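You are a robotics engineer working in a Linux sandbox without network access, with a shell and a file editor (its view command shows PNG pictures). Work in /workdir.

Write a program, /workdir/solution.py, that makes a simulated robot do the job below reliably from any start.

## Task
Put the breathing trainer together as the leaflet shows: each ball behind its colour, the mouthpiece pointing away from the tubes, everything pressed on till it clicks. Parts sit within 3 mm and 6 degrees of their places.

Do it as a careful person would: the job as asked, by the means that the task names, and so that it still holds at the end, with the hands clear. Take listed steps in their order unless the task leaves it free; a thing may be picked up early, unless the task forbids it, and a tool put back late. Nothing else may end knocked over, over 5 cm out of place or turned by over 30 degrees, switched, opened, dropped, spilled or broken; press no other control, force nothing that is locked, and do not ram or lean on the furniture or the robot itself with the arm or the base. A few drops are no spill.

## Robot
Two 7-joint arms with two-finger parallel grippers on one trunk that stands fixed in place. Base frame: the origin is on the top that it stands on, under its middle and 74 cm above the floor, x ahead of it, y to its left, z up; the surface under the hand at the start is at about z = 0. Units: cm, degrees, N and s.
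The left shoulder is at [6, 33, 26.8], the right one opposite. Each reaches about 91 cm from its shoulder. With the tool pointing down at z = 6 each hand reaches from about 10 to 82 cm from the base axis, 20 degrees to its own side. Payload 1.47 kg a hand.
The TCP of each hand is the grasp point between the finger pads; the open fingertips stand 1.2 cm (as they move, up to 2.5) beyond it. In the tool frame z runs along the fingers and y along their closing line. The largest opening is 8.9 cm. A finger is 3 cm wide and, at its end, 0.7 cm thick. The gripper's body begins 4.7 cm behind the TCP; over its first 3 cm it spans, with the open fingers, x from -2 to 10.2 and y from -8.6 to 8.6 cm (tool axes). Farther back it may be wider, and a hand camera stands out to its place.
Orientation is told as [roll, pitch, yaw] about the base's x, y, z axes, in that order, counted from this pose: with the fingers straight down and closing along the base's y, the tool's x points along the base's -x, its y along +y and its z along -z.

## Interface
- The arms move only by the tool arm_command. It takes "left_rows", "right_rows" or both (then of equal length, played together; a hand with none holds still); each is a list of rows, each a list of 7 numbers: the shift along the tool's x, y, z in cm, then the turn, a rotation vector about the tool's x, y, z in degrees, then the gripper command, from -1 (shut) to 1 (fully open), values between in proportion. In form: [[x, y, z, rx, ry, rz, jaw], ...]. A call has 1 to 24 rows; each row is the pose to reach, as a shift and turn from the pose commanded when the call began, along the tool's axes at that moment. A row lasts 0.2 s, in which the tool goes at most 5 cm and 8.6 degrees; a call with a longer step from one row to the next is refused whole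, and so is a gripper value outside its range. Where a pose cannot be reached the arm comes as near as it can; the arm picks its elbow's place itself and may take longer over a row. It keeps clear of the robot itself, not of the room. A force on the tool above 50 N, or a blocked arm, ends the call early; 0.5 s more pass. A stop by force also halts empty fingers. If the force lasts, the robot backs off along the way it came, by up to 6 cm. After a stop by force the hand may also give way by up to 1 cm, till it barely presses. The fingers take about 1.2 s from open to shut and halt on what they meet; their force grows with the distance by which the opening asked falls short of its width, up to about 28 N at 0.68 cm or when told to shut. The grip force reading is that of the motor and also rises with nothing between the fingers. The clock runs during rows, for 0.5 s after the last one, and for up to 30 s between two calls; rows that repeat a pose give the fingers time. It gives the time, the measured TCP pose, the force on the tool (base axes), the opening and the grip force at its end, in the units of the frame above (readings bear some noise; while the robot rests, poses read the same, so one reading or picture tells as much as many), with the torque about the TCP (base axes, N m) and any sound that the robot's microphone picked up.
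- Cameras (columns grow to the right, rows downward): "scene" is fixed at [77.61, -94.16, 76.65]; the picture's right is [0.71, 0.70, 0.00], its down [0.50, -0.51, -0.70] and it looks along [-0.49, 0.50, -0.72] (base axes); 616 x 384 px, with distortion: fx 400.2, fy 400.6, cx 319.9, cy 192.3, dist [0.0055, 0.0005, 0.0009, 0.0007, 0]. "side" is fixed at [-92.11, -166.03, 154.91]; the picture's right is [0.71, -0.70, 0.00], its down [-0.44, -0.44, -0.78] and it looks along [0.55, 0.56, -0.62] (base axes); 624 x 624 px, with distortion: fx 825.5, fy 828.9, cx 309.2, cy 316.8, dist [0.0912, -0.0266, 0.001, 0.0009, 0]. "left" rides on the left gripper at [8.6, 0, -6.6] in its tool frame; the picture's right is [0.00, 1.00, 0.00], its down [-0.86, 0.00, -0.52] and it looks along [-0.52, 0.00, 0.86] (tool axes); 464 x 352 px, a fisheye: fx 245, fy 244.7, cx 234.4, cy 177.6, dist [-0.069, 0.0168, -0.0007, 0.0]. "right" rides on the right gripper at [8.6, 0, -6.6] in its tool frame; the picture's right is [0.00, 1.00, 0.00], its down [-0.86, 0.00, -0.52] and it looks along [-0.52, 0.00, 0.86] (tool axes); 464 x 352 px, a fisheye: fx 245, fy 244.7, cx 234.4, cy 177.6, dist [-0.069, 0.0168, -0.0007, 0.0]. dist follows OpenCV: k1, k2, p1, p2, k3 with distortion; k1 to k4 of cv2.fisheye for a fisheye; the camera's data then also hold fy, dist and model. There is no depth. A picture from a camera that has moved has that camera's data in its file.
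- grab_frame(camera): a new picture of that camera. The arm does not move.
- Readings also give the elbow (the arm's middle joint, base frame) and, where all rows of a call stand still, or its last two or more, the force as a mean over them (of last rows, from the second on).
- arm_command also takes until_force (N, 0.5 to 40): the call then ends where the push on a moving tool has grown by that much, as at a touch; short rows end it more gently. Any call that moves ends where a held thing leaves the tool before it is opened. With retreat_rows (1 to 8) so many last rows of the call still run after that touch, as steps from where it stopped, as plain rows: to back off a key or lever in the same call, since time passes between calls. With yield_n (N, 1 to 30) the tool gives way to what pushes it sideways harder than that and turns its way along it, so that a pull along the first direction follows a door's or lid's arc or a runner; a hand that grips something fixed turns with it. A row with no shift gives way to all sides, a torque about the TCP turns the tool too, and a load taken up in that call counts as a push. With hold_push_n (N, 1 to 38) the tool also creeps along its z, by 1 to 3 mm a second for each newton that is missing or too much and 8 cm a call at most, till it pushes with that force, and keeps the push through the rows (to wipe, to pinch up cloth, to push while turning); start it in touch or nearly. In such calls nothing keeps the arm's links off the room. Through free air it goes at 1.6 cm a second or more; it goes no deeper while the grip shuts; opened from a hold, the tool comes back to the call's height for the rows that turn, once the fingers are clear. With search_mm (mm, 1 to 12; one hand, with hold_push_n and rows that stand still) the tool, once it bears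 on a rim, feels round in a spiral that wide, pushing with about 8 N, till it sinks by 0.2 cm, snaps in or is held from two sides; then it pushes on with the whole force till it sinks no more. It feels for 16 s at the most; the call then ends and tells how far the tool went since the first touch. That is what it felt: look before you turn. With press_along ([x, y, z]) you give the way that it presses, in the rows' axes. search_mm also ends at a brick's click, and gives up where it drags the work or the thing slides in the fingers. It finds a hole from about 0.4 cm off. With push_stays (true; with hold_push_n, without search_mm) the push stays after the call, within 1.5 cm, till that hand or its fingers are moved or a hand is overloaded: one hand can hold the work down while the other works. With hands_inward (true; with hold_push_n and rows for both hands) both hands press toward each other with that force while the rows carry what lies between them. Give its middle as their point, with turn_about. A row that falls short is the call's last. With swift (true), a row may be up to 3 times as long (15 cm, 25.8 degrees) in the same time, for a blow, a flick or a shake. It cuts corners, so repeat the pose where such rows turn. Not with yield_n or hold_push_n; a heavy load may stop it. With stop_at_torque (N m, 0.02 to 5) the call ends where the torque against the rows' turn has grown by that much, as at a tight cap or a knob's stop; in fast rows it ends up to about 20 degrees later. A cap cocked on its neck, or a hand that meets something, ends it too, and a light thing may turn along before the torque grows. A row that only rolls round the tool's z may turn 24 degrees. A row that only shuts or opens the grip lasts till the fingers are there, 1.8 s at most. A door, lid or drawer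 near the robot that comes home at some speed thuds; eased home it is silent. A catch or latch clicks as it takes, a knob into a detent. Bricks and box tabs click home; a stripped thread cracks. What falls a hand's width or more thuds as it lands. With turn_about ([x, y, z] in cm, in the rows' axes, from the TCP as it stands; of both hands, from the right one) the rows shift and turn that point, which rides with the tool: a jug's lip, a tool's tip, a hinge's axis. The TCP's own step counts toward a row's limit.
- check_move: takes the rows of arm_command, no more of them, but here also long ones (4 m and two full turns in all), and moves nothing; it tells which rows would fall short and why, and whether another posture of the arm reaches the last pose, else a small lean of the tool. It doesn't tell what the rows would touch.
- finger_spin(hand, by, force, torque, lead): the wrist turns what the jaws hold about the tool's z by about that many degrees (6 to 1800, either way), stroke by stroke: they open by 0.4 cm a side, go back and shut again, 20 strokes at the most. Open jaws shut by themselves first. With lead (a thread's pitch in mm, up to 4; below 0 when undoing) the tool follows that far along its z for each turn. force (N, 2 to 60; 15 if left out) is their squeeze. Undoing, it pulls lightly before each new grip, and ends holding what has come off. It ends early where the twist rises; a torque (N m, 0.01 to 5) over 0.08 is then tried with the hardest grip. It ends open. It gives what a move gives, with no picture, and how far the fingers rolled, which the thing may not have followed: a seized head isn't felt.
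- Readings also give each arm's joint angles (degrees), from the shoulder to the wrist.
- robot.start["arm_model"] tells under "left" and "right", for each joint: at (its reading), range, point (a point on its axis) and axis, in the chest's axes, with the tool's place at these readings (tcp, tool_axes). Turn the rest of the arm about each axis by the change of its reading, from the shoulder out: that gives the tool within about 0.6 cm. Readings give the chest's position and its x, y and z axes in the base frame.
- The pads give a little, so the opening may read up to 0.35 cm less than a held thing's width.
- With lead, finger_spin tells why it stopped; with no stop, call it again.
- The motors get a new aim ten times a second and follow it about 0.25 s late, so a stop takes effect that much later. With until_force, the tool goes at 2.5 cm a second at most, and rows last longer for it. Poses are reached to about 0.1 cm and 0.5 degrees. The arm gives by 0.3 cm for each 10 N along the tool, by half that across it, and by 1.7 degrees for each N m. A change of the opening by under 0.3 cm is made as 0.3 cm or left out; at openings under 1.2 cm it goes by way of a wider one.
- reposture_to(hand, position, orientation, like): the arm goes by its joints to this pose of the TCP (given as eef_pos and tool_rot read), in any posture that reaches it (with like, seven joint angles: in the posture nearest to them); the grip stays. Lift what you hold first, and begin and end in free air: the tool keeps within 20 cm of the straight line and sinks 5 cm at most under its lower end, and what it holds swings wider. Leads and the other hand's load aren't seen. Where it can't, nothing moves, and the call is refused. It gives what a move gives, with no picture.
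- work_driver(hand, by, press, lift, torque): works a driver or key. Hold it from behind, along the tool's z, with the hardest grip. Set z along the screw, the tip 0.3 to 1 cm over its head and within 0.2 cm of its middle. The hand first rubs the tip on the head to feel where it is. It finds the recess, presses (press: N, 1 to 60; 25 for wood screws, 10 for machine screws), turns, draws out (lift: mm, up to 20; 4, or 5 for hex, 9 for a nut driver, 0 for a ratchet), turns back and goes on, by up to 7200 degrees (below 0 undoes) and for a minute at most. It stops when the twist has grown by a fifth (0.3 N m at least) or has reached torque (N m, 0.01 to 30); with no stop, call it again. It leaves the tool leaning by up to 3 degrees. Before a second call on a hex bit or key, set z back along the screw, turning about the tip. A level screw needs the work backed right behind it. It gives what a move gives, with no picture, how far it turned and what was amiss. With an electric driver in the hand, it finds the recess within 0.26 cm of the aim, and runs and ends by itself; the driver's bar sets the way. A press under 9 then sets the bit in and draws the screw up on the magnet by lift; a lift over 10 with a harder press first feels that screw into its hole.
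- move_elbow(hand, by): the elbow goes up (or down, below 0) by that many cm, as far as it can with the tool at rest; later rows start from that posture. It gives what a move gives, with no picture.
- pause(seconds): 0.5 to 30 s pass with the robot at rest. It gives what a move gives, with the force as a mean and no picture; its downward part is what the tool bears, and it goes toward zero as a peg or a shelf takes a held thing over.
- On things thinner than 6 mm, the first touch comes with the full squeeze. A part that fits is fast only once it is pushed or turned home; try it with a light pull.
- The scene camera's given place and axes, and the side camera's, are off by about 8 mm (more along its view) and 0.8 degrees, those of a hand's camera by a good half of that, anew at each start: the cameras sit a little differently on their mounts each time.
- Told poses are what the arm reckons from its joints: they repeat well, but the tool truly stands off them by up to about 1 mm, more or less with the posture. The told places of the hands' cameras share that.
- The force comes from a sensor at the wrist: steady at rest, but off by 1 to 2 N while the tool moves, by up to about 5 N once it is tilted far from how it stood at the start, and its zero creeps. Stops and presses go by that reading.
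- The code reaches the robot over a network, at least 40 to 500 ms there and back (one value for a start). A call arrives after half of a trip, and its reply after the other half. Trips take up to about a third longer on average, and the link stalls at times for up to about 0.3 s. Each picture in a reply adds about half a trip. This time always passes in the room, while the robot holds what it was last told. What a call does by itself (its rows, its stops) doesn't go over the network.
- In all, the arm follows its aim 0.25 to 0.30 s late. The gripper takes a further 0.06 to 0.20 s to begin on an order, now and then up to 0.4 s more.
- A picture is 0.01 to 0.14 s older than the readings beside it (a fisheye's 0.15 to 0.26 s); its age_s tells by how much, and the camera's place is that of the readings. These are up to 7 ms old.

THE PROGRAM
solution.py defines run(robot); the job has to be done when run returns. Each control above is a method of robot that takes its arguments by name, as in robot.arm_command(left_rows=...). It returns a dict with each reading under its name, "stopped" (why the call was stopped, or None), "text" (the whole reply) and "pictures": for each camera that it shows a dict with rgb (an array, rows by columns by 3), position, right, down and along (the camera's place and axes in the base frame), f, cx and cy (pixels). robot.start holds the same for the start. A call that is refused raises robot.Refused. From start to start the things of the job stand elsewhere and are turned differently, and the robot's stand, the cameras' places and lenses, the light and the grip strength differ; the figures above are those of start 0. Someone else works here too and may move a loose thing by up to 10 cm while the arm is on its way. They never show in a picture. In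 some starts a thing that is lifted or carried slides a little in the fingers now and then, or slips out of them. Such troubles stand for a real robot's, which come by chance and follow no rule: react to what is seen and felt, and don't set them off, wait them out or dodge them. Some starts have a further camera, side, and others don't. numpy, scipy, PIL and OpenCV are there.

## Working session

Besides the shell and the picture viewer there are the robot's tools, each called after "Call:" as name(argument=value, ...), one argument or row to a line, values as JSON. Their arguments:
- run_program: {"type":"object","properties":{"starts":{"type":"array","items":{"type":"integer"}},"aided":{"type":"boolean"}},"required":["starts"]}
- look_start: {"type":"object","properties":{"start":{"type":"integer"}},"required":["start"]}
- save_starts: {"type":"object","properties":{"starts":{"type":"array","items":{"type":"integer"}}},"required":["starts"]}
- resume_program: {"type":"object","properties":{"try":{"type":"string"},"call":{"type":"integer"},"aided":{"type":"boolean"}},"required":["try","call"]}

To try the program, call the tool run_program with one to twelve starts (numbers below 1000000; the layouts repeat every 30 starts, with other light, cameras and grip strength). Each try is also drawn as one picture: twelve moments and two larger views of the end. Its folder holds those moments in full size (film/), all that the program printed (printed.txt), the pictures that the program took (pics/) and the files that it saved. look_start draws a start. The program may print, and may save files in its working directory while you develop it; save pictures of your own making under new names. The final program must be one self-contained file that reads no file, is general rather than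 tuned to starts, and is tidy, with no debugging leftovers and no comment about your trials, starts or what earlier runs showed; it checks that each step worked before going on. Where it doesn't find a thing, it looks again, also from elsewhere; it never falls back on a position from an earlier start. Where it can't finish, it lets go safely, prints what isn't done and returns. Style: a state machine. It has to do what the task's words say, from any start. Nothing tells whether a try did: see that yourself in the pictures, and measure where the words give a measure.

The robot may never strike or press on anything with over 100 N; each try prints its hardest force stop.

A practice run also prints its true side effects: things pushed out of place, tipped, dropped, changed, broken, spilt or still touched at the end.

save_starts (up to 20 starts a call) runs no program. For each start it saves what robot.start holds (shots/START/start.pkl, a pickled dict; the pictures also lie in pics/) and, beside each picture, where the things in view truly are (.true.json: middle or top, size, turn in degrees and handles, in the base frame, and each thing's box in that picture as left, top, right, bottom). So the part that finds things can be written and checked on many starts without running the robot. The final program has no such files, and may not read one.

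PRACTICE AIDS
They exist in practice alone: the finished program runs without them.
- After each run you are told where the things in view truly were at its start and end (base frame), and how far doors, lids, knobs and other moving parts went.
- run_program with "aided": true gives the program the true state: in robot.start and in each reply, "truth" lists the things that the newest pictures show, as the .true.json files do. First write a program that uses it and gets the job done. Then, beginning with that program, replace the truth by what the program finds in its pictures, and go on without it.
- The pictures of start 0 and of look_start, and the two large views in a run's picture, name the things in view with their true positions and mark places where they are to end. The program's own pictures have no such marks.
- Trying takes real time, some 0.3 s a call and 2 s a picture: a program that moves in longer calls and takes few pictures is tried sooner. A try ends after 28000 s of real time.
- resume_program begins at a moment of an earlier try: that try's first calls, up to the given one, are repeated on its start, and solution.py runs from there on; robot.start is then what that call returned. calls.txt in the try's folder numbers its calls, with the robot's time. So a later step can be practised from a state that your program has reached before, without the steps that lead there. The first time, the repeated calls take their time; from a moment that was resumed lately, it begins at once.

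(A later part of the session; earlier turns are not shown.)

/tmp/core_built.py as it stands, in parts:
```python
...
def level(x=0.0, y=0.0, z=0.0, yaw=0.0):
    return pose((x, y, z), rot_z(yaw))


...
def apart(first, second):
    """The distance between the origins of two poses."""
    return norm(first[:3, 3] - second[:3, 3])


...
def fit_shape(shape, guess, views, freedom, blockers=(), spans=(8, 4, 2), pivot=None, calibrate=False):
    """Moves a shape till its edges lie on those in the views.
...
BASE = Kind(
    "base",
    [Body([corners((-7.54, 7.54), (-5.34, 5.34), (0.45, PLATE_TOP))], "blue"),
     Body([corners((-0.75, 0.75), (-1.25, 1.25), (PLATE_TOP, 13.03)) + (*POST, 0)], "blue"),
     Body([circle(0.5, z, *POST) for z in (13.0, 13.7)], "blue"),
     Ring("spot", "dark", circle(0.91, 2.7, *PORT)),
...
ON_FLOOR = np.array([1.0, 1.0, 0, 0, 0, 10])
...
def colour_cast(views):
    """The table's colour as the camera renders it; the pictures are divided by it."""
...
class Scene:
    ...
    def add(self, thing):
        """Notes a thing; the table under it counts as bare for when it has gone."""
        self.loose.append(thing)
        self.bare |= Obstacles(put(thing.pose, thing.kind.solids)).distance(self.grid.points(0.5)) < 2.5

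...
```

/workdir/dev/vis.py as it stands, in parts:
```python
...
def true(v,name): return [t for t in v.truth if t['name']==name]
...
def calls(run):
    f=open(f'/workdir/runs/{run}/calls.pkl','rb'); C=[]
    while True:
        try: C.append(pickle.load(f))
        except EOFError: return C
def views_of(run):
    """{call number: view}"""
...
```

```bash
cd /workdir && awk '/^PICK/{n++} n>=8' runs/025_start105/log.txt | grep -v "^CHOOSE\|^RECOVER\|1 views.*\[\]$" | tail -n +17| head -40 | cut -c1-200; echo ======; awk '/^PICK/{n++} n>=9' runs/025_start107/log.txt | grep -v "^CHOOSE\|^RECOVER\|1 views.*\[\]$" | head -110 | cut -c1-200; grep -h -A8 "^SQUARE" runs/025_start104/log.txt runs/024_start69/log.txt | cut -c1-200;  grep -h "off_seat" runs/02[45]*/log.txt
```

```text
   plan ('mouthpiece', False, 'lean 31>31 cost 5.9', '[15.17 -39.62 0.00]', '[33.00 -45.00 0.00]')
VERIFY call 282 t 477.3 cpu 32
   !! Trouble the mouthpiece is not where it was | call 289 tool [33.16 -56.16 48.91] gap 4.84 None [0.2, 0.1, -0.1]
FIND call 289 t 486.6 cpu 33
   spot mouthpiece 2 views [0.39 0.35 0.34 0.33 0.30]  []
   spot mouthpiece 2 views [0.31 0.31 0.31 0.27 0.24]  []
   spot mouthpiece 6 views [0.97 0.97 0.95 0.90 0.81]  ['err [-0.02 0.05 -0.05] dyaw -2.0 tilt 0.0/0']
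   plan ('mouthpiece', False, 'lean 31>31 cost 5.9', '[15.17 -39.56 0.00]', '[33.00 -45.00 0.00]')
VERIFY call 321 t None cpu 38
   !! Trouble the mouthpiece is not where it was | call 329 tool [33.18 -55.94 49.01] gap 4.84 None [0.2, 0.2, -0.2]
FIND call 329 t 546.5 cpu 39
   spot mouthpiece 2 views [0.32 0.32 0.28 0.25 0.07]  []
   spot mouthpiece 2 views [0.31 0.31 0.31 0.28 0.26]  []
   spot mouthpiece 6 views [0.98 0.96 0.93 0.92 0.84]  []
   !! Trouble the mouthpiece is nowhere to be seen | call 422 tool [33.94 26.03 20.42] gap 4.84 None None
FIND call 422 t None cpu 51
   spot mouthpiece 2 views [0.36 0.36 0.36 0.34 0.33]  []
   spot mouthpiece 2 views [0.73 0.73 0.31 0.31 0.30]  ['err [-0.03 -0.04 -0.05] dyaw -0.2 tilt 0.0/0']
   plan ('mouthpiece', False, 'lean 31>31 cost 5.9', '[15.13 -39.62 0.00]', '[33.00 -45.00 0.00]')
VERIFY call 437 t None cpu 54
   !! Trouble the mouthpiece is not where it was | call 444 tool [33.15 -56.24 48.85] gap 4.84 None [0.2, 0.1, 0.0]
FIND call 444 t 729.9 cpu 54
   spot mouthpiece 2 views [0.34 0.33 0.32 0.28 0.27]  []
   spot mouthpiece 2 views [0.36 0.35 0.27 0.24 0.07]  []
   spot mouthpiece 6 views [0.97 0.97 0.95 0.89 0.84]  ['err [-0.05 0.01 -0.05] dyaw -6.1 tilt 0.0/0']
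   plan ('mouthpiece', False, 'lean 31>31 cost 6.0', '[15.19 -39.65 0.00]', '[33.00 -45.00 0.00]')
VERIFY call 476 t None cpu 60
   track mouthpiece True 0.68/53 err [-0.01 -0.06 -0.05] dyaw -0.2 tilt 0.0/0
   plan ('mouthpiece', False, 'lean 31>31 cost 5.9', '[15.15 -39.64 0.00]', '[33.00 -45.00 0.00]')
PICK call 480 t None cpu 62
   track mouthpiece True 0.76/61 err [-0.01 -0.06 -0.05] dyaw 1.3 tilt 0.0/0
   track mouthpiece True 0.99/108 0.92/169 0.91/169 err [-0.04 -0.06 -0.05] dyaw 1.7 tilt 0.0/0
   closed 4.51 27.5 [-0.8, -0.9, 1.2]
   hold0 0.97/92 0.93 bias [0.14 -0.05 -0.11 0.09 -0.35 -0.06] err [-0.06 0.13 0.10] dyaw 1.7 tilt 0.1/0
CARRY call 493 t 808.7 cpu 62
   hold same 0.97 err [-0.16 0.15 0.07] dyaw 1.7 tilt 0.1/0 n 495
SET_DOWN call 496 t 812.4 cpu 62
   hold same 0.80 err [-0.07 0.05 0.02] dyaw 2.0 tilt 0.1/0 n 498
   hold (1, 0.72) 0.73/91 saw [0.03 -0.00 -0.05 0.00 -0.51 0.00]  gap 4.51 err [-0.09 -0.03 0.05] dyaw 2.1 tilt 0.4/0 n 501
   plan ('mouthpiece', True, 'lean 11>11 cost 1.9', '[33.00 -45.00 0.00]', '[13.10 -13.20 4.40]')
======
PICK call 313 t None cpu 48
   track filter True 0.58/97 err [-0.11 -0.04 0.02] tilt 0.0/0
   track filter True 0.88/146 0.89/242 0.82/243 err [-0.08 -0.02 0.02] tilt 0.0/0
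   closed 3.75 27.9 [0.8, 0.4, 0.8]
   hold0 0.53/132 0.63 bias [0.04 -0.06 -0.07 0.35 -0.98 -0.14] err [0.02 0.11 -0.08] tilt 0.1/0
CARRY call 326 t 507.6 cpu 49
   hold same 0.61 err [0.00 0.17 -0.05] tilt 0.1/0 n 328
ALIGN call 329 t 510.7 cpu 49
   hold same 0.67 err [0.06 0.10 -0.10] tilt 0.1/1 n 331
   track base True 1.00/180 1.00/182 err [-0.05 -0.08 -0.05] dyaw -0.4
   hold same 0.76 err [0.02 0.03 -0.10] tilt 0.4/0 n 334
   track base True 0.86/126 0.96/308 0.95/307 err [-0.06 -0.08 -0.05] dyaw -0.3
FEEL call 334 t None cpu 49
   bear 0 short [0.03 -0.01 0.17] cop [-0.68 0.03] F [-0.2, 3.5, 9.5]  n 340
PRESS_ON call 340 t 526.1 cpu 49
   sink True [0.32 12.50] short [-0.01 0.01 0.08] F [-0.6, 0.7, 0.9] ['heard: snap'] n 341
   plan ('mouthpiece', True, 'lean 0>0 cost 2.3', '[11.02 -74.22 0.00]', '[18.17 -57.92 4.40]')
PICK call 343 t 531.6 cpu 49
   track mouthpiece True 0.71/61 err [-0.08 -0.01 -0.05] dyaw -0.8 tilt 0.0/0
   track mouthpiece True 0.96/102 0.89/168 0.89/165 err [-0.09 -0.03 -0.05] dyaw -0.6 tilt 0.0/0
   closed 2.48 27.7 [-0.1, -0.1, 0.2]
   hold0 0.81/100 0.86 bias [-0.07 -0.05 0.03 -0.09 -0.63 -0.43] err [0.01 0.15 0.05] dyaw 0.4 tilt 0.1/0
   !! Trouble the part slipped out of the fingers | call 356 tool [11.15 -74.26 11.09] gap 0.0 stopped in row 5 (right hand): the held thing left the tool; the commanded pose is now the measured one [
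CHECK call 357 t 552.0 cpu 50
   track base True 0.93/153 0.94/153 err [-0.11 -0.03 -0.05] dyaw -0.1
   misfit mouthpiece 0.09/64 [-0.02 -0.21 -0.36 0.89 0.23 -2.00] err [11.25 15.31 3.97] tilt 0.9/148
   track base True 1.00/152 0.99/153 err [-0.10 -0.02 -0.05] dyaw -0.2
   misfit mouthpiece 0.03/70 [0.04 -0.11 -0.12 0.38 -0.03 1.46] err [11.38 15.22 4.22] tilt 0.4/148
FIND call 363 t None cpu 50
   spot mouthpiece 2 views [0.40 0.38 0.29 0.28 0.22]  []
   spot mouthpiece 2 views [0.40 0.39 0.38 0.36 0.30]  []
   spot mouthpiece 6 views [0.98 0.98 0.90 0.90 0.71]  ['err [-0.40 -0.06 -0.35] tilt 94.0/148']
   plan ('mouthpiece', False, 'lean 52>42 cost 9.2', '[3.58 -72.42 1.36]', '[6.00 -63.00 0.00]')
VERIFY call 393 t None cpu 56
   track mouthpiece True 0.60/48 0.52/99 0.42/99 err [-0.38 0.03 -0.35] tilt 94.0/148
   plan ('mouthpiece', False, 'lean 52>42 cost 9.1', '[3.62 -72.30 1.36]', '[6.00 -63.00 0.00]')
PICK call 400 t None cpu 58
   track mouthpiece True 0.49/51 err [-0.27 -0.03 -0.35] tilt 94.0/148
   track mouthpiece True 0.43/88 0.44/144 0.44/138 err [-0.27 -0.03 -0.35] tilt 94.0/148
   closed 4.56 27.7 [0.9, 0.4, 1.4]
   hold0 0.49/103 0.30 bias [0.00 0.00 0.00 0.00 0.00 0.00] err [-0.14 -0.00 0.49] tilt 94.0/148
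CARRY call 414 t 642.0 cpu 58
   hold same 0.24 err [-0.12 0.02 0.39] tilt 93.9/147 n 416
SET_DOWN call 418 t 648.1 cpu 58
   hold (36, 0.08) 0.13/80 saw [0.07 0.00 0.10 -0.00 -0.31 -0.00]  gap 4.51 err [-0.08 0.14 0.26] tilt 0.1/54 n 420
   hold (36, 0.1) 0.09/79 saw [0.05 -0.00 0.03 -0.00 -0.30 -0.00]  gap 4.51 err [-0.10 0.07 0.29] tilt 0.4/54 n 423
   plan ('mouthpiece', True, 'lean 0>0 cost 1.6', '[6.00 -63.00 0.00]', '[18.14 -57.96 4.40]')
PICK call 427 t 665.7 cpu 60
   track mouthpiece False 0.07/61 err [-2.19 -2.02 0.05] tilt 0.0/179
   !! Trouble the mouthpiece is not where it was | call 432 tool [6.05 -62.98 18.98] gap 4.08 None None
FIND call 432 t None cpu 60
   spot mouthpiece 2 views [0.99 0.99 0.38 0.36 0.35]  []
   spot mouthpiece 2 views [0.99 0.99 0.44 0.42 0.25]  []
   spot mouthpiece 6 views [0.99 0.99 0.92 0.91 0.52]  []
   !! Trouble the mouthpiece is nowhere to be seen | call 563 tool [34.04 25.99 20.42] gap 4.08 None None
FIND call 563 t None cpu 75
   spot mouthpiece 2 views [0.99 0.99 0.36 0.34 0.33]  []
   spot mouthpiece 2 views [0.99 0.99 0.40 0.39 0.27]  []
   spot mouthpiece 6 views [0.99 0.99 0.93 0.91 0.54]  ['err [-0.23 -0.09 0.40] tilt 94.0/179']
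   plan ('mouthpiece', False, 'lean 0>0 cost 11.1', '[7.06 -62.08 2.01]', '[32.57 -50.28 2.01]')
VERIFY call 595 t None cpu 83
   track mouthpiece True 0.43/47 0.27/93 err [-0.26 0.11 0.40] tilt 94.0/179
   plan ('mouthpiece', False, 'lean 0>0 cost 11.1', '[7.00 -61.66 2.01]', '[9.70 -60.79 2.01]')
PICK call 602 t None cpu 87
   track mouthpiece True 0.50/56 err [-0.06 0.12 0.40] tilt 94.0/179
   track mouthpiece True 0.59/100 0.57/155 0.44/157 err [-0.15 0.05 0.40] tilt 94.0/179
   !! Trouble the fingers closed to 2.5 cm, not 4.6 | call 612 tool [9.30 -61.10 3.89] gap 2.51 None [-1.0, 1.3, 7.9]
   plan ('mouthpiece', False, 'lean 0>0 cost 11.2', '[7.20 -62.12 2.01]', '[32.80 -47.31 2.01]')
PICK call 614 t 954.5 cpu 92
   track mouthpiece False 0.19/59 err [-0.95 0.75 0.40] tilt 94.0/179
   !! Trouble the mouthpiece is not where it was | call 618 tool [9.35 -60.95 19.02] gap 6.21 None None
FIND call 618 t None cpu 92
   spot mouthpiece 2 views [0.97 0.97 0.38 0.36 0.26]  []
   spot mouthpiece 2 views [0.99 0.98 0.46 0.42 0.42]  []
   spot mouthpiece 6 views [0.99 0.98 0.90 0.89 0.49]  []
   spot mouthpiece 1 views [0.72 0.38 0.29 0.24 0.22]  ['err [-0.06 0.28 -0.25] tilt 94.0/179']
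   plan ('mouthpiece', False, 'lean 58>36 cost 9.2', '[9.89 -60.05 1.36]', '[9.00 -63.00 0.00]')
VERIFY call 658 t None cpu 99
   track mouthpiece False 0.28/58 err [-0.06 0.28 -0.25] tilt 94.0/179
   track mouthpiece False 0.37/48 err [-0.06 0.28 -0.25] tilt 94.0/179
   !! Trouble the mouthpiece is not where it was | call 664 tool [9.78 -62.30 22.46] gap 6.21 None None
FIND call 664 t None cpu 99
   spot mouthpiece 2 views [0.99 0.99 0.26 0.24 0.22]  []
   spot mouthpiece 2 views [0.99 0.99 0.44 0.44 0.33]  []
   spot mouthpiece 6 views [0.99 0.98 0.91 0.90 0.55]  []
   !! Trouble the mouthpiece is nowhere to be seen | call 796 tool [33.99 25.97 20.43] gap 6.21 None None
GIVE_UP call 796 t None cpu 113
SQUARE_UP call 337 t 555.5 cpu 36
   hold (1, 0.19) 0.57/121 saw [0.08 -0.00 0.09 -0.01 -3.85 -0.51] SLID [0.08 -0.00 0.09 -0.01 -3.85 -0.51] gap 2.48 err [0.05 -0.08 0.07] dyaw -0.0 tilt 3.9/6 n 340
   track base True 0.94/115 0.94/115 err [0.10 0.06 -0.05] dyaw -0.2
   off_seat [-0.09 0.06 0.45 3.85 0.01 0.07]
PRESS_ON call 340 t None cpu 36
   sink True [0.61 16.10] short [-0.05 -0.05 0.42] F [-0.5, -0.5, 1.8] [] n 341
   sink True [0.58 23.20] short [0.00 -0.06 -0.48] F [0.9, -0.4, 1.0] ['heard: snap'] n 342
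CHOOSE call 344 t 569.7 cpu 36
INSPECT call 344 t 569.7 cpu 36
--
SQUARE_UP call 324 t 580.4 cpu 36
   hold (36, 0.16) 0.55/118 saw [0.09 -0.00 0.13 0.00 -3.79 0.28] SLID [0.09 -0.00 0.13 0.00 -3.79 0.28] gap 2.49 err [0.20 -0.01 0.12] dyaw 0.8 tilt 3.8/6 n 327
   track base True 0.95/116 0.95/116 err [0.18 0.02 -0.05] dyaw -0.1
   off_seat [-0.03 0.15 0.39 3.89 0.15 -0.16]
PRESS_ON call 327 t None cpu 37
   sink True [0.53 16.90] short [-0.15 -0.04 0.28] F [-1.2, -0.2, 0.8] [] n 328
   sink True [0.42 24.20] short [-0.11 -0.02 -0.32] F [0.2, 2.2, 0.6] ['heard: snap'] n 329
CHOOSE call 331 t 595.8 cpu 37
INSPECT call 331 t 595.8 cpu 37
   off_seat [-0.03 -0.03 0.57 -2.93 -0.18 0.04]
   off_seat [0.03 -0.05 0.71 -0.10 -0.10 0.23]
   off_seat [0.08 -0.02 0.66 -0.40 -0.20 -0.04]
   off_seat [-0.03 0.15 0.39 3.89 0.15 -0.16]
   off_seat [-0.08 -0.05 0.54 -0.20 -0.10 -0.13]
   off_seat [0.06 -0.02 0.63 -3.15 -0.45 0.08]
   off_seat [0.04 0.02 0.50 2.60 0.01 -0.31]
   off_seat [0.02 0.01 0.59 -0.00 0.20 0.26]
   off_seat [-0.08 0.14 0.56 11.23 0.07 -0.31]
   off_seat [-0.09 0.38 0.47 17.07 0.14 -0.38]
   off_seat [-0.02 0.04 0.52 0.10 0.20 -0.51]
   off_seat [0.05 -0.04 0.57 0.10 -0.00 -0.05]
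   off_seat [-0.09 0.06 0.45 3.85 0.01 0.07]
   off_seat [-0.01 0.08 0.48 4.38 0.28 -0.08]
   off_seat [0.07 -0.09 0.58 -0.20 0.10 0.32]
   off_seat [-0.04 0.10 0.55 -0.07 -0.43 -0.31]
   off_seat [-0.03 -0.01 0.60 -3.47 -0.23 0.25]
```

```bash
cd /workdir/dev && cat > t.py <<'E'
from replay import *
C=calls('025_start105')
for n in range(280,291):
    c=C[n]; print(n,c[0],np.round(c[1].get('like',[]),0),np.round(c[1].get('position',[]),1), c[2][:200] if isinstance(c[2],str) else np.round(c[2].get('right_joint angles',[]),0))
import glob
print('refusals')
for d in sorted(glob.glob('/workdir/runs/02[2-5]_start*')):
    C=calls(d.split('/')[-1])
    for n,c in enumerate(C[1:],1):
        if isinstance(c[2],str): print(d[-12:],n,c[0],np.round(c[1].get('like',[]),0),np.round(c[1].get('position',[]),0),c[2][:90])
E
python3 t.py | awk '!s[$1 $4 $5 $6]++' | head -70 | cut -c1-250
```

```text
280 arm_command [] [] [ 68. -10.   4. 160.  -0.  52.  -2.]
281 arm_command [] [] [ 68. -10.   4. 160.  -0.  52.  -2.]
282 arm_command [] [] [ 67. -30.   4. 150.   1.  82.  -4.]
283 reposture_to [-33. -87.   1. 166.  -3.  98.  52.] [ 15.3 -40.9  23.5] it found no way there; nothing moved
284 reposture_to [-33. -75.   0. 146.  -4. 105.  52.] [ 15.3 -40.9  33.5] [-33. -75.   0. 146.  -4. 105.  52.]
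285 reposture_to [-33. -87.   1. 166.  -3.  98.  52.] [ 15.3 -40.9  23.5] it found no way there; nothing moved
286 reposture_to [-40. -22.   0. 112.   0.  90.  44.] [ 33.2 -56.2  39. ] [-40. -22.  -1. 112.  -0.  90.  44.]
287 reposture_to [-33. -87.   1. 166.  -3.  98.  52.] [ 15.3 -40.9  23.5] it found no way there; nothing moved
288 reposture_to [-42. -15.   1.  89.   0. 106.  44.] [ 33.2 -56.2  48.9] [-39. -15.  -1.  89.  -0. 106.  45.]
289 reposture_to [-33. -87.   1. 166.  -3.  98.  52.] [ 15.3 -40.9  23.5] it found no way there; nothing moved
290 reposture_to [-40. -84.  -0. 167.  -1.  96.  46.] [ 15.3 -41.2  22.3] [-40. -84.  -0. 167.  -1.  96.  46.]
refusalsTraceback (most recent call last):
  File "/workdir/dev/t.py", line 8, in <module>
    C=calls(d.split('/')[-1])
  File "/workdir/dev/vis.py", line 81, in calls
    f=open(f'/workdir/runs/{run}/calls.pkl','rb'); C=[]
FileNotFoundError: [Errno 2] No such file or directory: '/workdir/runs/022_start57/calls.pkl'
```

```bash
cd /workdir/dev && cat > t.py <<'E'
from replay import *
import glob
ok=[]
for d in sorted(glob.glob('/workdir/runs/*/calls.pkl')):
    run=d.split('/')[-2]; C=calls(run); seen=set()
    for n,c in enumerate(C[1:],1):
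        if c[0]=='reposture_to' and c[1]['hand']=='right':
            if isinstance(c[2],str):
                k=tuple(np.round(c[1]['like'],0))
                if k not in seen: print(run,n,np.round(c[1].get('like',[]),0),np.round(c[1].get('position',[]),0),c[2][:60])
                seen.add(k)
            else: ok.append(c[1]['like'])
ok=np.array(ok); print(len(ok),ok.min(0),ok.max(0)); print(ok[ok[:,1]<-76].round(0)); print(ok[ok[:,3]>168].round(0))
E
python3 t.py | head -70 | cut -c1-250; df -h /workdir | tail -1; du -sh /workdir/runs
```

```text
013_start32 201 [75. 19. -2. 85.  1. 75. -2.] [22. 22. 27.] it found no way there; nothing moved
018_start57 365 [ -6. -87.  -1. 171.  -8.  95.  80.] [ 18. -38.  20.] it found no way there; nothing moved
024_start86 36 [ 150. -109.   26.  104.   36.  170.   90.] [ 23. -58.  30.] it found no way there; nothing moved
025_start105 283 [-33. -87.   1. 166.  -3.  98.  52.] [ 15. -41.  24.] it found no way there; nothing moved
2678 [-126.87 -108.51  -52.     33.82  -47.5    47.93 -152.  ] [150.34  53.14  41.44 174.94  48.1  169.71 162.  ]
[[ -17.  -95.   -4. ...    0.   95.  -10.]
 [ -17.  -95.   -4. ...    0.   95.  -10.]
 [ -17.  -95.   -4. ...    0.   95.  -10.]
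 ...
 [ 113.  -83.   -0. ...    0.  100.    0.]
 [ -17.  -95.   -4. ...    0.   95.  -10.]
 [ -38.  -79.   -1. ...  -10.   80. -134.]]
[[  41.  -90.   -0.  173.    0.   89.    0.]
 [  41.  -90.   -0.  173.    0.   89.    0.]
 [  41.  -90.   -0.  173.    0.   89.    0.]
 [  58.  -78.   -0.  175.   12.   71.  134.]
 [  50.  -67.   -1.  172.   14.   65.  124.]
 [ -74.  -60.    1.  170.  -13.   59. -128.]
 [  11.  -71.   -1.  172.   -6.   79.   84.]
 [ -15.  -71.    1.  172.    6.   79.  -84.]
 [ -69.  -65.   -0.  168.   17.   79.   80.]
 [ -59.  -75.    1.  170.   11.   79.  118.]
 [   6.  -79.    0.  172.    0.   87.  -80.]
 [  57.  -78.    0.  175.   12.   71.  134.]
 [  50.  -67.   -0.  172.   14.   65.  124.]
 [  41.  -90.   -0.  173.    0.   89.    0.]
 [  41.  -90.   -0.  173.    0.   89.    0.]
 [  58.  -70.   -0.  169.   -0.   81. -122.]
 [  50.  -65.    1.  169.    0.   76.   52.]
 [  41.  -90.   -0.  173.    0.   89.    0.]
 [ -81.  -59.   -0.  168.   15.   61.  120.]
 [  41.  -90.   -0.  173.    0.   89.    0.]
 [  41.  -90.   -0.  173.    0.   89.    0.]
 [  34.  -76.   -0.  173.   17.   80.  100.]
 [  33.  -77.   -1.  174.   15.   76.  114.]
 [  27.  -64.    0.  170.   17.   69.  106.]
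 [  42.  -72.   -1.  170.    8.   74.  134.]
 [ -85.  -66.    1.  168.   18.   81.   76.]
 [ -89.  -66.    1.  169.   18.   78.   86.]
 [ -89.  -67.   -0.  170.   17.   73.  100.]
 [ -38.  -79.   -1.  171.  -10.   80. -134.]]
/dev/vda        252G  4.8G   77G   6% /
3.3G	/workdir/runs
```

```bash
cd /workdir/dev && cat ed.py && cat > t.py <<'E'
from replay import *
import glob
rng=np.random.default_rng(0)
for d in sorted(glob.glob('/workdir/runs/02[45]*/calls.pkl')):
    run=d.split('/')[-2]; V=views_of(run); ns=sorted(V)
    lens=V[ns[0]].lens; lens.cast=colour_cast([V[n] for n in ns[:6]])
    views=[V[n] for n in ns[6:10]]
    t=true(views[0],'trainer base')[0]; F=level(*t['centre'][:2],0,t['yaw']); out=[]
    for k in range(4):
        a=rng.uniform(0,6.28); r=(0.5,1.5,2.2,3)[k]; lens.offset=np.eye(4)
        f=fit_shape(BASE.shape,level(r*np.cos(a),r*np.sin(a))@F@level(yaw=rng.normal(0,2)),views,ON_FLOOR,spans=(32,24,16,12,8,4,3,2),calibrate=True)
        out.append('%.2f/%.2f'%(f.score,apart(f.pose,F)))
    print(run,*out)
E
python3 t.py; grep -h misfit ../runs/02[45]*/log.txt | awk '{k=$2; if(k=="tube")k="tube"; print}' | grep -v "ball\|tube" | cut -c1-150 | sort | head -60
```

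```text
def sub(f,a,b,n=1):
    f='/workdir/'+(f if '/' in f else 'src/'+f)
    s=open(f).read(); assert s.count(a)>=1,(f,a); open(f,'w').write(s.replace(a,b) if n==0 else s.replace(a,b,n))
def cut(f,a,b,new=''):
    f='/workdir/'+(f if '/' in f else 'src/'+f)
    s=open(f).read(); i=s.index(a); j=s.index(b,i) if b else len(s); open(f,'w').write(s[:i]+new+s[j:])
024_start66 0.99/0.09 0.99/0.09 0.99/0.09 0.99/0.09
024_start67 0.96/0.14 0.96/0.14 0.96/0.14 0.96/0.14
024_start68 0.96/0.02 0.96/0.02 0.96/0.02 0.96/0.02
024_start69 0.97/0.12 0.97/0.13 0.97/0.12 0.97/0.12
024_start70 0.99/0.19 0.99/0.19 0.99/0.19 0.99/0.19
024_start86 0.99/0.11 0.99/0.11 0.99/0.11 0.99/0.11
024_start87 0.98/0.07 0.98/0.07 0.98/0.07 0.98/0.07
024_start92 0.98/0.04 0.98/0.04 0.98/0.04 0.98/0.04
025_start101 1.00/0.14 1.00/0.14 1.00/0.14 1.00/0.14
025_start102 0.98/0.12 0.98/0.12 0.98/0.12 0.98/0.12
025_start103 1.00/0.08 1.00/0.08 1.00/0.08 1.00/0.08
025_start104 0.96/0.16 0.96/0.16 0.96/0.16 0.96/0.16
025_start105 1.00/0.06 1.00/0.06 1.00/0.06 1.00/0.06
025_start106 0.96/0.12 0.96/0.12 0.96/0.12 0.96/0.12
025_start107 0.98/0.09 0.98/0.09 0.98/0.09 0.98/0.09
025_start108 0.99/0.04 0.99/0.04 0.99/0.04 0.99/0.04
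025_start109 0.97/0.06 0.97/0.06 0.97/0.06 0.97/0.06
025_start110 0.98/0.11 0.98/0.11 0.98/0.11 0.98/0.11
   misfit cover 0.06/130 [-0.06 0.01 -0.04 0.04 0.04 0.23] err [-10.76 20.79 12.46] dyaw 165.2 tilt 0.1/0
   misfit cover 0.08/123 [-0.01 0.02 -0.05 0.35 0.05 1.55] err [-10.77 20.77 12.45] dyaw 166.5 tilt 0.3/0
   misfit cover 0.96/182 [-0.01 -0.03 0.07 -1.19 0.33 -0.11] err [-0.07 -0.04 0.07] dyaw -0.2 tilt 1.2/0
   misfit cover 0.96/185 [-0.01 -0.05 0.10 -1.03 -0.07 0.42] err [0.04 0.08 0.10] dyaw -0.3 tilt 1.0/0
   misfit cover 0.97/184 [-0.02 -0.06 0.07 -1.27 -0.13 -0.20] err [0.11 -0.05 0.07] dyaw -0.4 tilt 1.3/0
   misfit cover 0.98/188 [-0.03 -0.05 0.03 -0.95 0.16 -0.32] err [0.07 -0.06 0.03] dyaw 0.3 tilt 1.0/0
   misfit cover 0.99/182 [-0.04 -0.04 0.09 -0.77 0.21 -0.46] err [-0.03 0.05 0.09] dyaw 0.2 tilt 0.8/0
   misfit cover 0.99/189 [0.01 -0.05 0.06 -1.50 -0.06 -0.23] err [-0.13 0.05 0.06] dyaw 0.4 tilt 1.5/0
   misfit cover 1.00/177 [-0.00 0.02 0.02 -0.66 -0.05 -0.23] err [0.06 0.02 0.02] dyaw -0.4 tilt 0.7/0
   misfit cover 1.00/183 [-0.03 -0.08 0.08 -1.04 0.26 0.21] err [0.03 -0.07 0.08] dyaw 0.5 tilt 1.1/0
   misfit cover 1.00/184 [-0.02 -0.02 0.01 -0.46 -0.06 0.76] err [-0.05 0.11 0.01] dyaw 0.6 tilt 0.5/0
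   misfit cover 1.00/187 [-0.02 -0.04 0.10 -1.29 -0.45 0.36] err [0.00 -0.04 0.10] dyaw -0.8 tilt 1.4/0
   misfit cover 1.00/188 [-0.01 -0.02 -0.01 -0.94 0.04 -0.39] err [0.04 -0.07 -0.01] dyaw -0.3 tilt 0.9/0
   misfit cover 1.00/188 [0.02 -0.03 0.05 -1.39 -0.04 -0.18] err [-0.07 -0.02 0.05] dyaw -0.5 tilt 1.4/0
   misfit cover 1.00/190 [-0.01 0.01 0.08 -0.61 -0.33 0.34] err [0.04 -0.10 0.08] dyaw -0.6 tilt 0.7/0
   misfit cover 1.00/191 [-0.00 -0.03 0.04 -1.01 -0.03 -0.07] err [0.11 0.08 0.04] dyaw -0.1 tilt 1.0/0
   misfit cover 1.00/191 [0.02 -0.03 0.02 -0.92 -0.05 -0.07] err [0.18 -0.01 0.02] dyaw -0.4 tilt 0.9/0
   misfit filter 0.42/89 [-0.01 0.01 0.04 -0.44 0.73 -0.00] err [0.05 -0.06 0.01] tilt 0.9/0
   misfit filter 0.43/87 [-0.01 0.07 -0.00 -0.37 0.78 0.00] err [-0.08 -0.06 -0.03] tilt 0.9/0
   misfit filter 0.45/76 [-0.04 0.04 -0.02 -0.41 0.81 0.00] err [-0.01 0.01 -0.05] tilt 0.9/0
   misfit filter 0.45/86 [0.01 0.02 0.06 -0.26 0.87 0.00] err [-0.12 -0.02 0.03] tilt 0.9/0
   misfit filter 0.51/87 [0.01 0.04 -0.02 -0.33 0.71 -0.00] err [-0.12 0.07 -0.05] tilt 0.8/0
   misfit filter 0.56/89 [-0.00 0.04 0.01 -0.65 0.25 -0.00] err [0.04 0.12 -0.02] tilt 0.7/0
   misfit filter 0.57/83 [-0.02 0.05 -0.08 -0.48 0.72 0.00] err [0.04 0.11 -0.11] tilt 0.9/0
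   misfit filter 0.57/86 [-0.06 -0.02 0.11 -0.29 0.41 -0.00] err [0.05 -0.02 0.08] tilt 0.5/0
   misfit filter 0.60/84 [-0.04 -0.04 0.11 -0.76 0.57 0.00] err [-0.04 0.01 0.08] tilt 0.9/0
   misfit filter 0.61/88 [-0.07 -0.00 0.14 -0.41 0.91 -0.00] err [-0.11 0.06 0.11] tilt 1.0/0
   misfit filter 0.63/90 [-0.07 0.03 -0.01 -0.31 0.82 0.00] err [-0.08 -0.01 -0.04] tilt 0.9/0
   misfit filter 0.66/85 [-0.06 0.01 0.10 -0.60 0.51 0.00] err [-0.06 0.08 0.07] tilt 0.8/0
   misfit filter 0.69/90 [-0.02 0.03 -0.06 -0.35 0.83 0.00] err [0.08 -0.10 -0.09] tilt 0.9/0
   misfit filter 0.71/86 [-0.06 0.00 0.01 -0.41 0.60 -0.00] err [0.09 -0.08 -0.02] tilt 0.7/0
   misfit filter 0.74/90 [0.02 0.02 0.01 -0.36 0.35 -0.00] err [0.04 -0.22 -0.02] tilt 0.5/0
   misfit mouthpiece 0.03/70 [0.04 -0.11 -0.12 0.38 -0.03 1.46] err [11.38 15.22 4.22] tilt 0.4/148
   misfit mouthpiece 0.09/64 [-0.02 -0.21 -0.36 0.89 0.23 -2.00] err [11.25 15.31 3.97] tilt 0.9/148
   misfit mouthpiece 0.78/147 [0.01 0.01 0.03 -0.72 -0.21 1.05] err [-0.02 0.00 -0.00] dyaw -0.1 tilt 0.8/0
   misfit mouthpiece 0.79/143 [-0.01 0.01 0.04 0.37 -0.04 1.17] err [-0.05 -0.04 -0.02] dyaw 0.1 tilt 0.4/1
   misfit mouthpiece 0.82/145 [-0.04 0.01 0.04 -0.15 0.38 -0.81] err [0.02 -0.11 -0.01] dyaw 0.3 tilt 0.4/0
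   misfit mouthpiece 0.86/142 [-0.01 0.02 0.07 0.43 0.01 0.01] err [0.11 -0.04 0.01] dyaw -0.2 tilt 0.4/1
   misfit mouthpiece 0.86/144 [-0.04 -0.01 -0.01 -0.83 -0.18 0.76] err [0.03 0.03 -0.04] dyaw 0.8 tilt 0.9/0
   misfit mouthpiece 0.87/142 [-0.03 0.02 0.11 -0.07 -0.33 0.31] err [0.01 0.02 0.06] dyaw 0.1 tilt 0.3/0
   misfit mouthpiece 0.89/143 [-0.02 -0.01 0.10 -0.90 0.06 0.40] err [0.08 0.15 0.06] dyaw 0.7 tilt 0.9/1
   misfit mouthpiece 0.90/145 [-0.03 -0.00 0.08 -0.50 0.11 1.13] err [-0.14 0.03 0.04] dyaw 0.7 tilt 0.5/0
   misfit mouthpiece 0.91/145 [-0.02 0.01 0.06 0.27 0.38 -1.52] err [-0.01 0.01 0.00] dyaw 0.7 tilt 0.5/1
   misfit mouthpiece 0.93/146 [-0.06 -0.01 0.01 -0.86 -0.07 1.24] err [-0.14 -0.03 -0.03] dyaw -0.0 tilt 0.9/0
   misfit mouthpiece 0.94/146 [-0.02 0.02 0.01 -0.08 -0.20 -0.39] err [0.02 -0.13 -0.04] dyaw 0.2 tilt 0.2/0
   misfit mouthpiece 0.96/132 [-0.04 0.00 0.08 -0.65 0.21 -0.49] err [-0.05 0.04 0.05] dyaw 0.1 tilt 0.7/0
   misfit mouthpiece 0.96/144 [-0.02 -0.00 0.01 -0.70 -0.40 -0.90] err [0.14 -0.06 -0.03] dyaw -0.2 tilt 0.8/0
   misfit mouthpiece 0.97/138 [0.01 0.02 0.07 -0.29 -0.82 -0.31] err [0.04 -0.12 0.03] dyaw 0.8 tilt 0.9/0
   misfit mouthpiece 0.97/141 [-0.01 -0.00 0.04 -0.31 0.07 0.05] err [-0.06 0.07 -0.01] dyaw 0.8 tilt 0.3/0
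```

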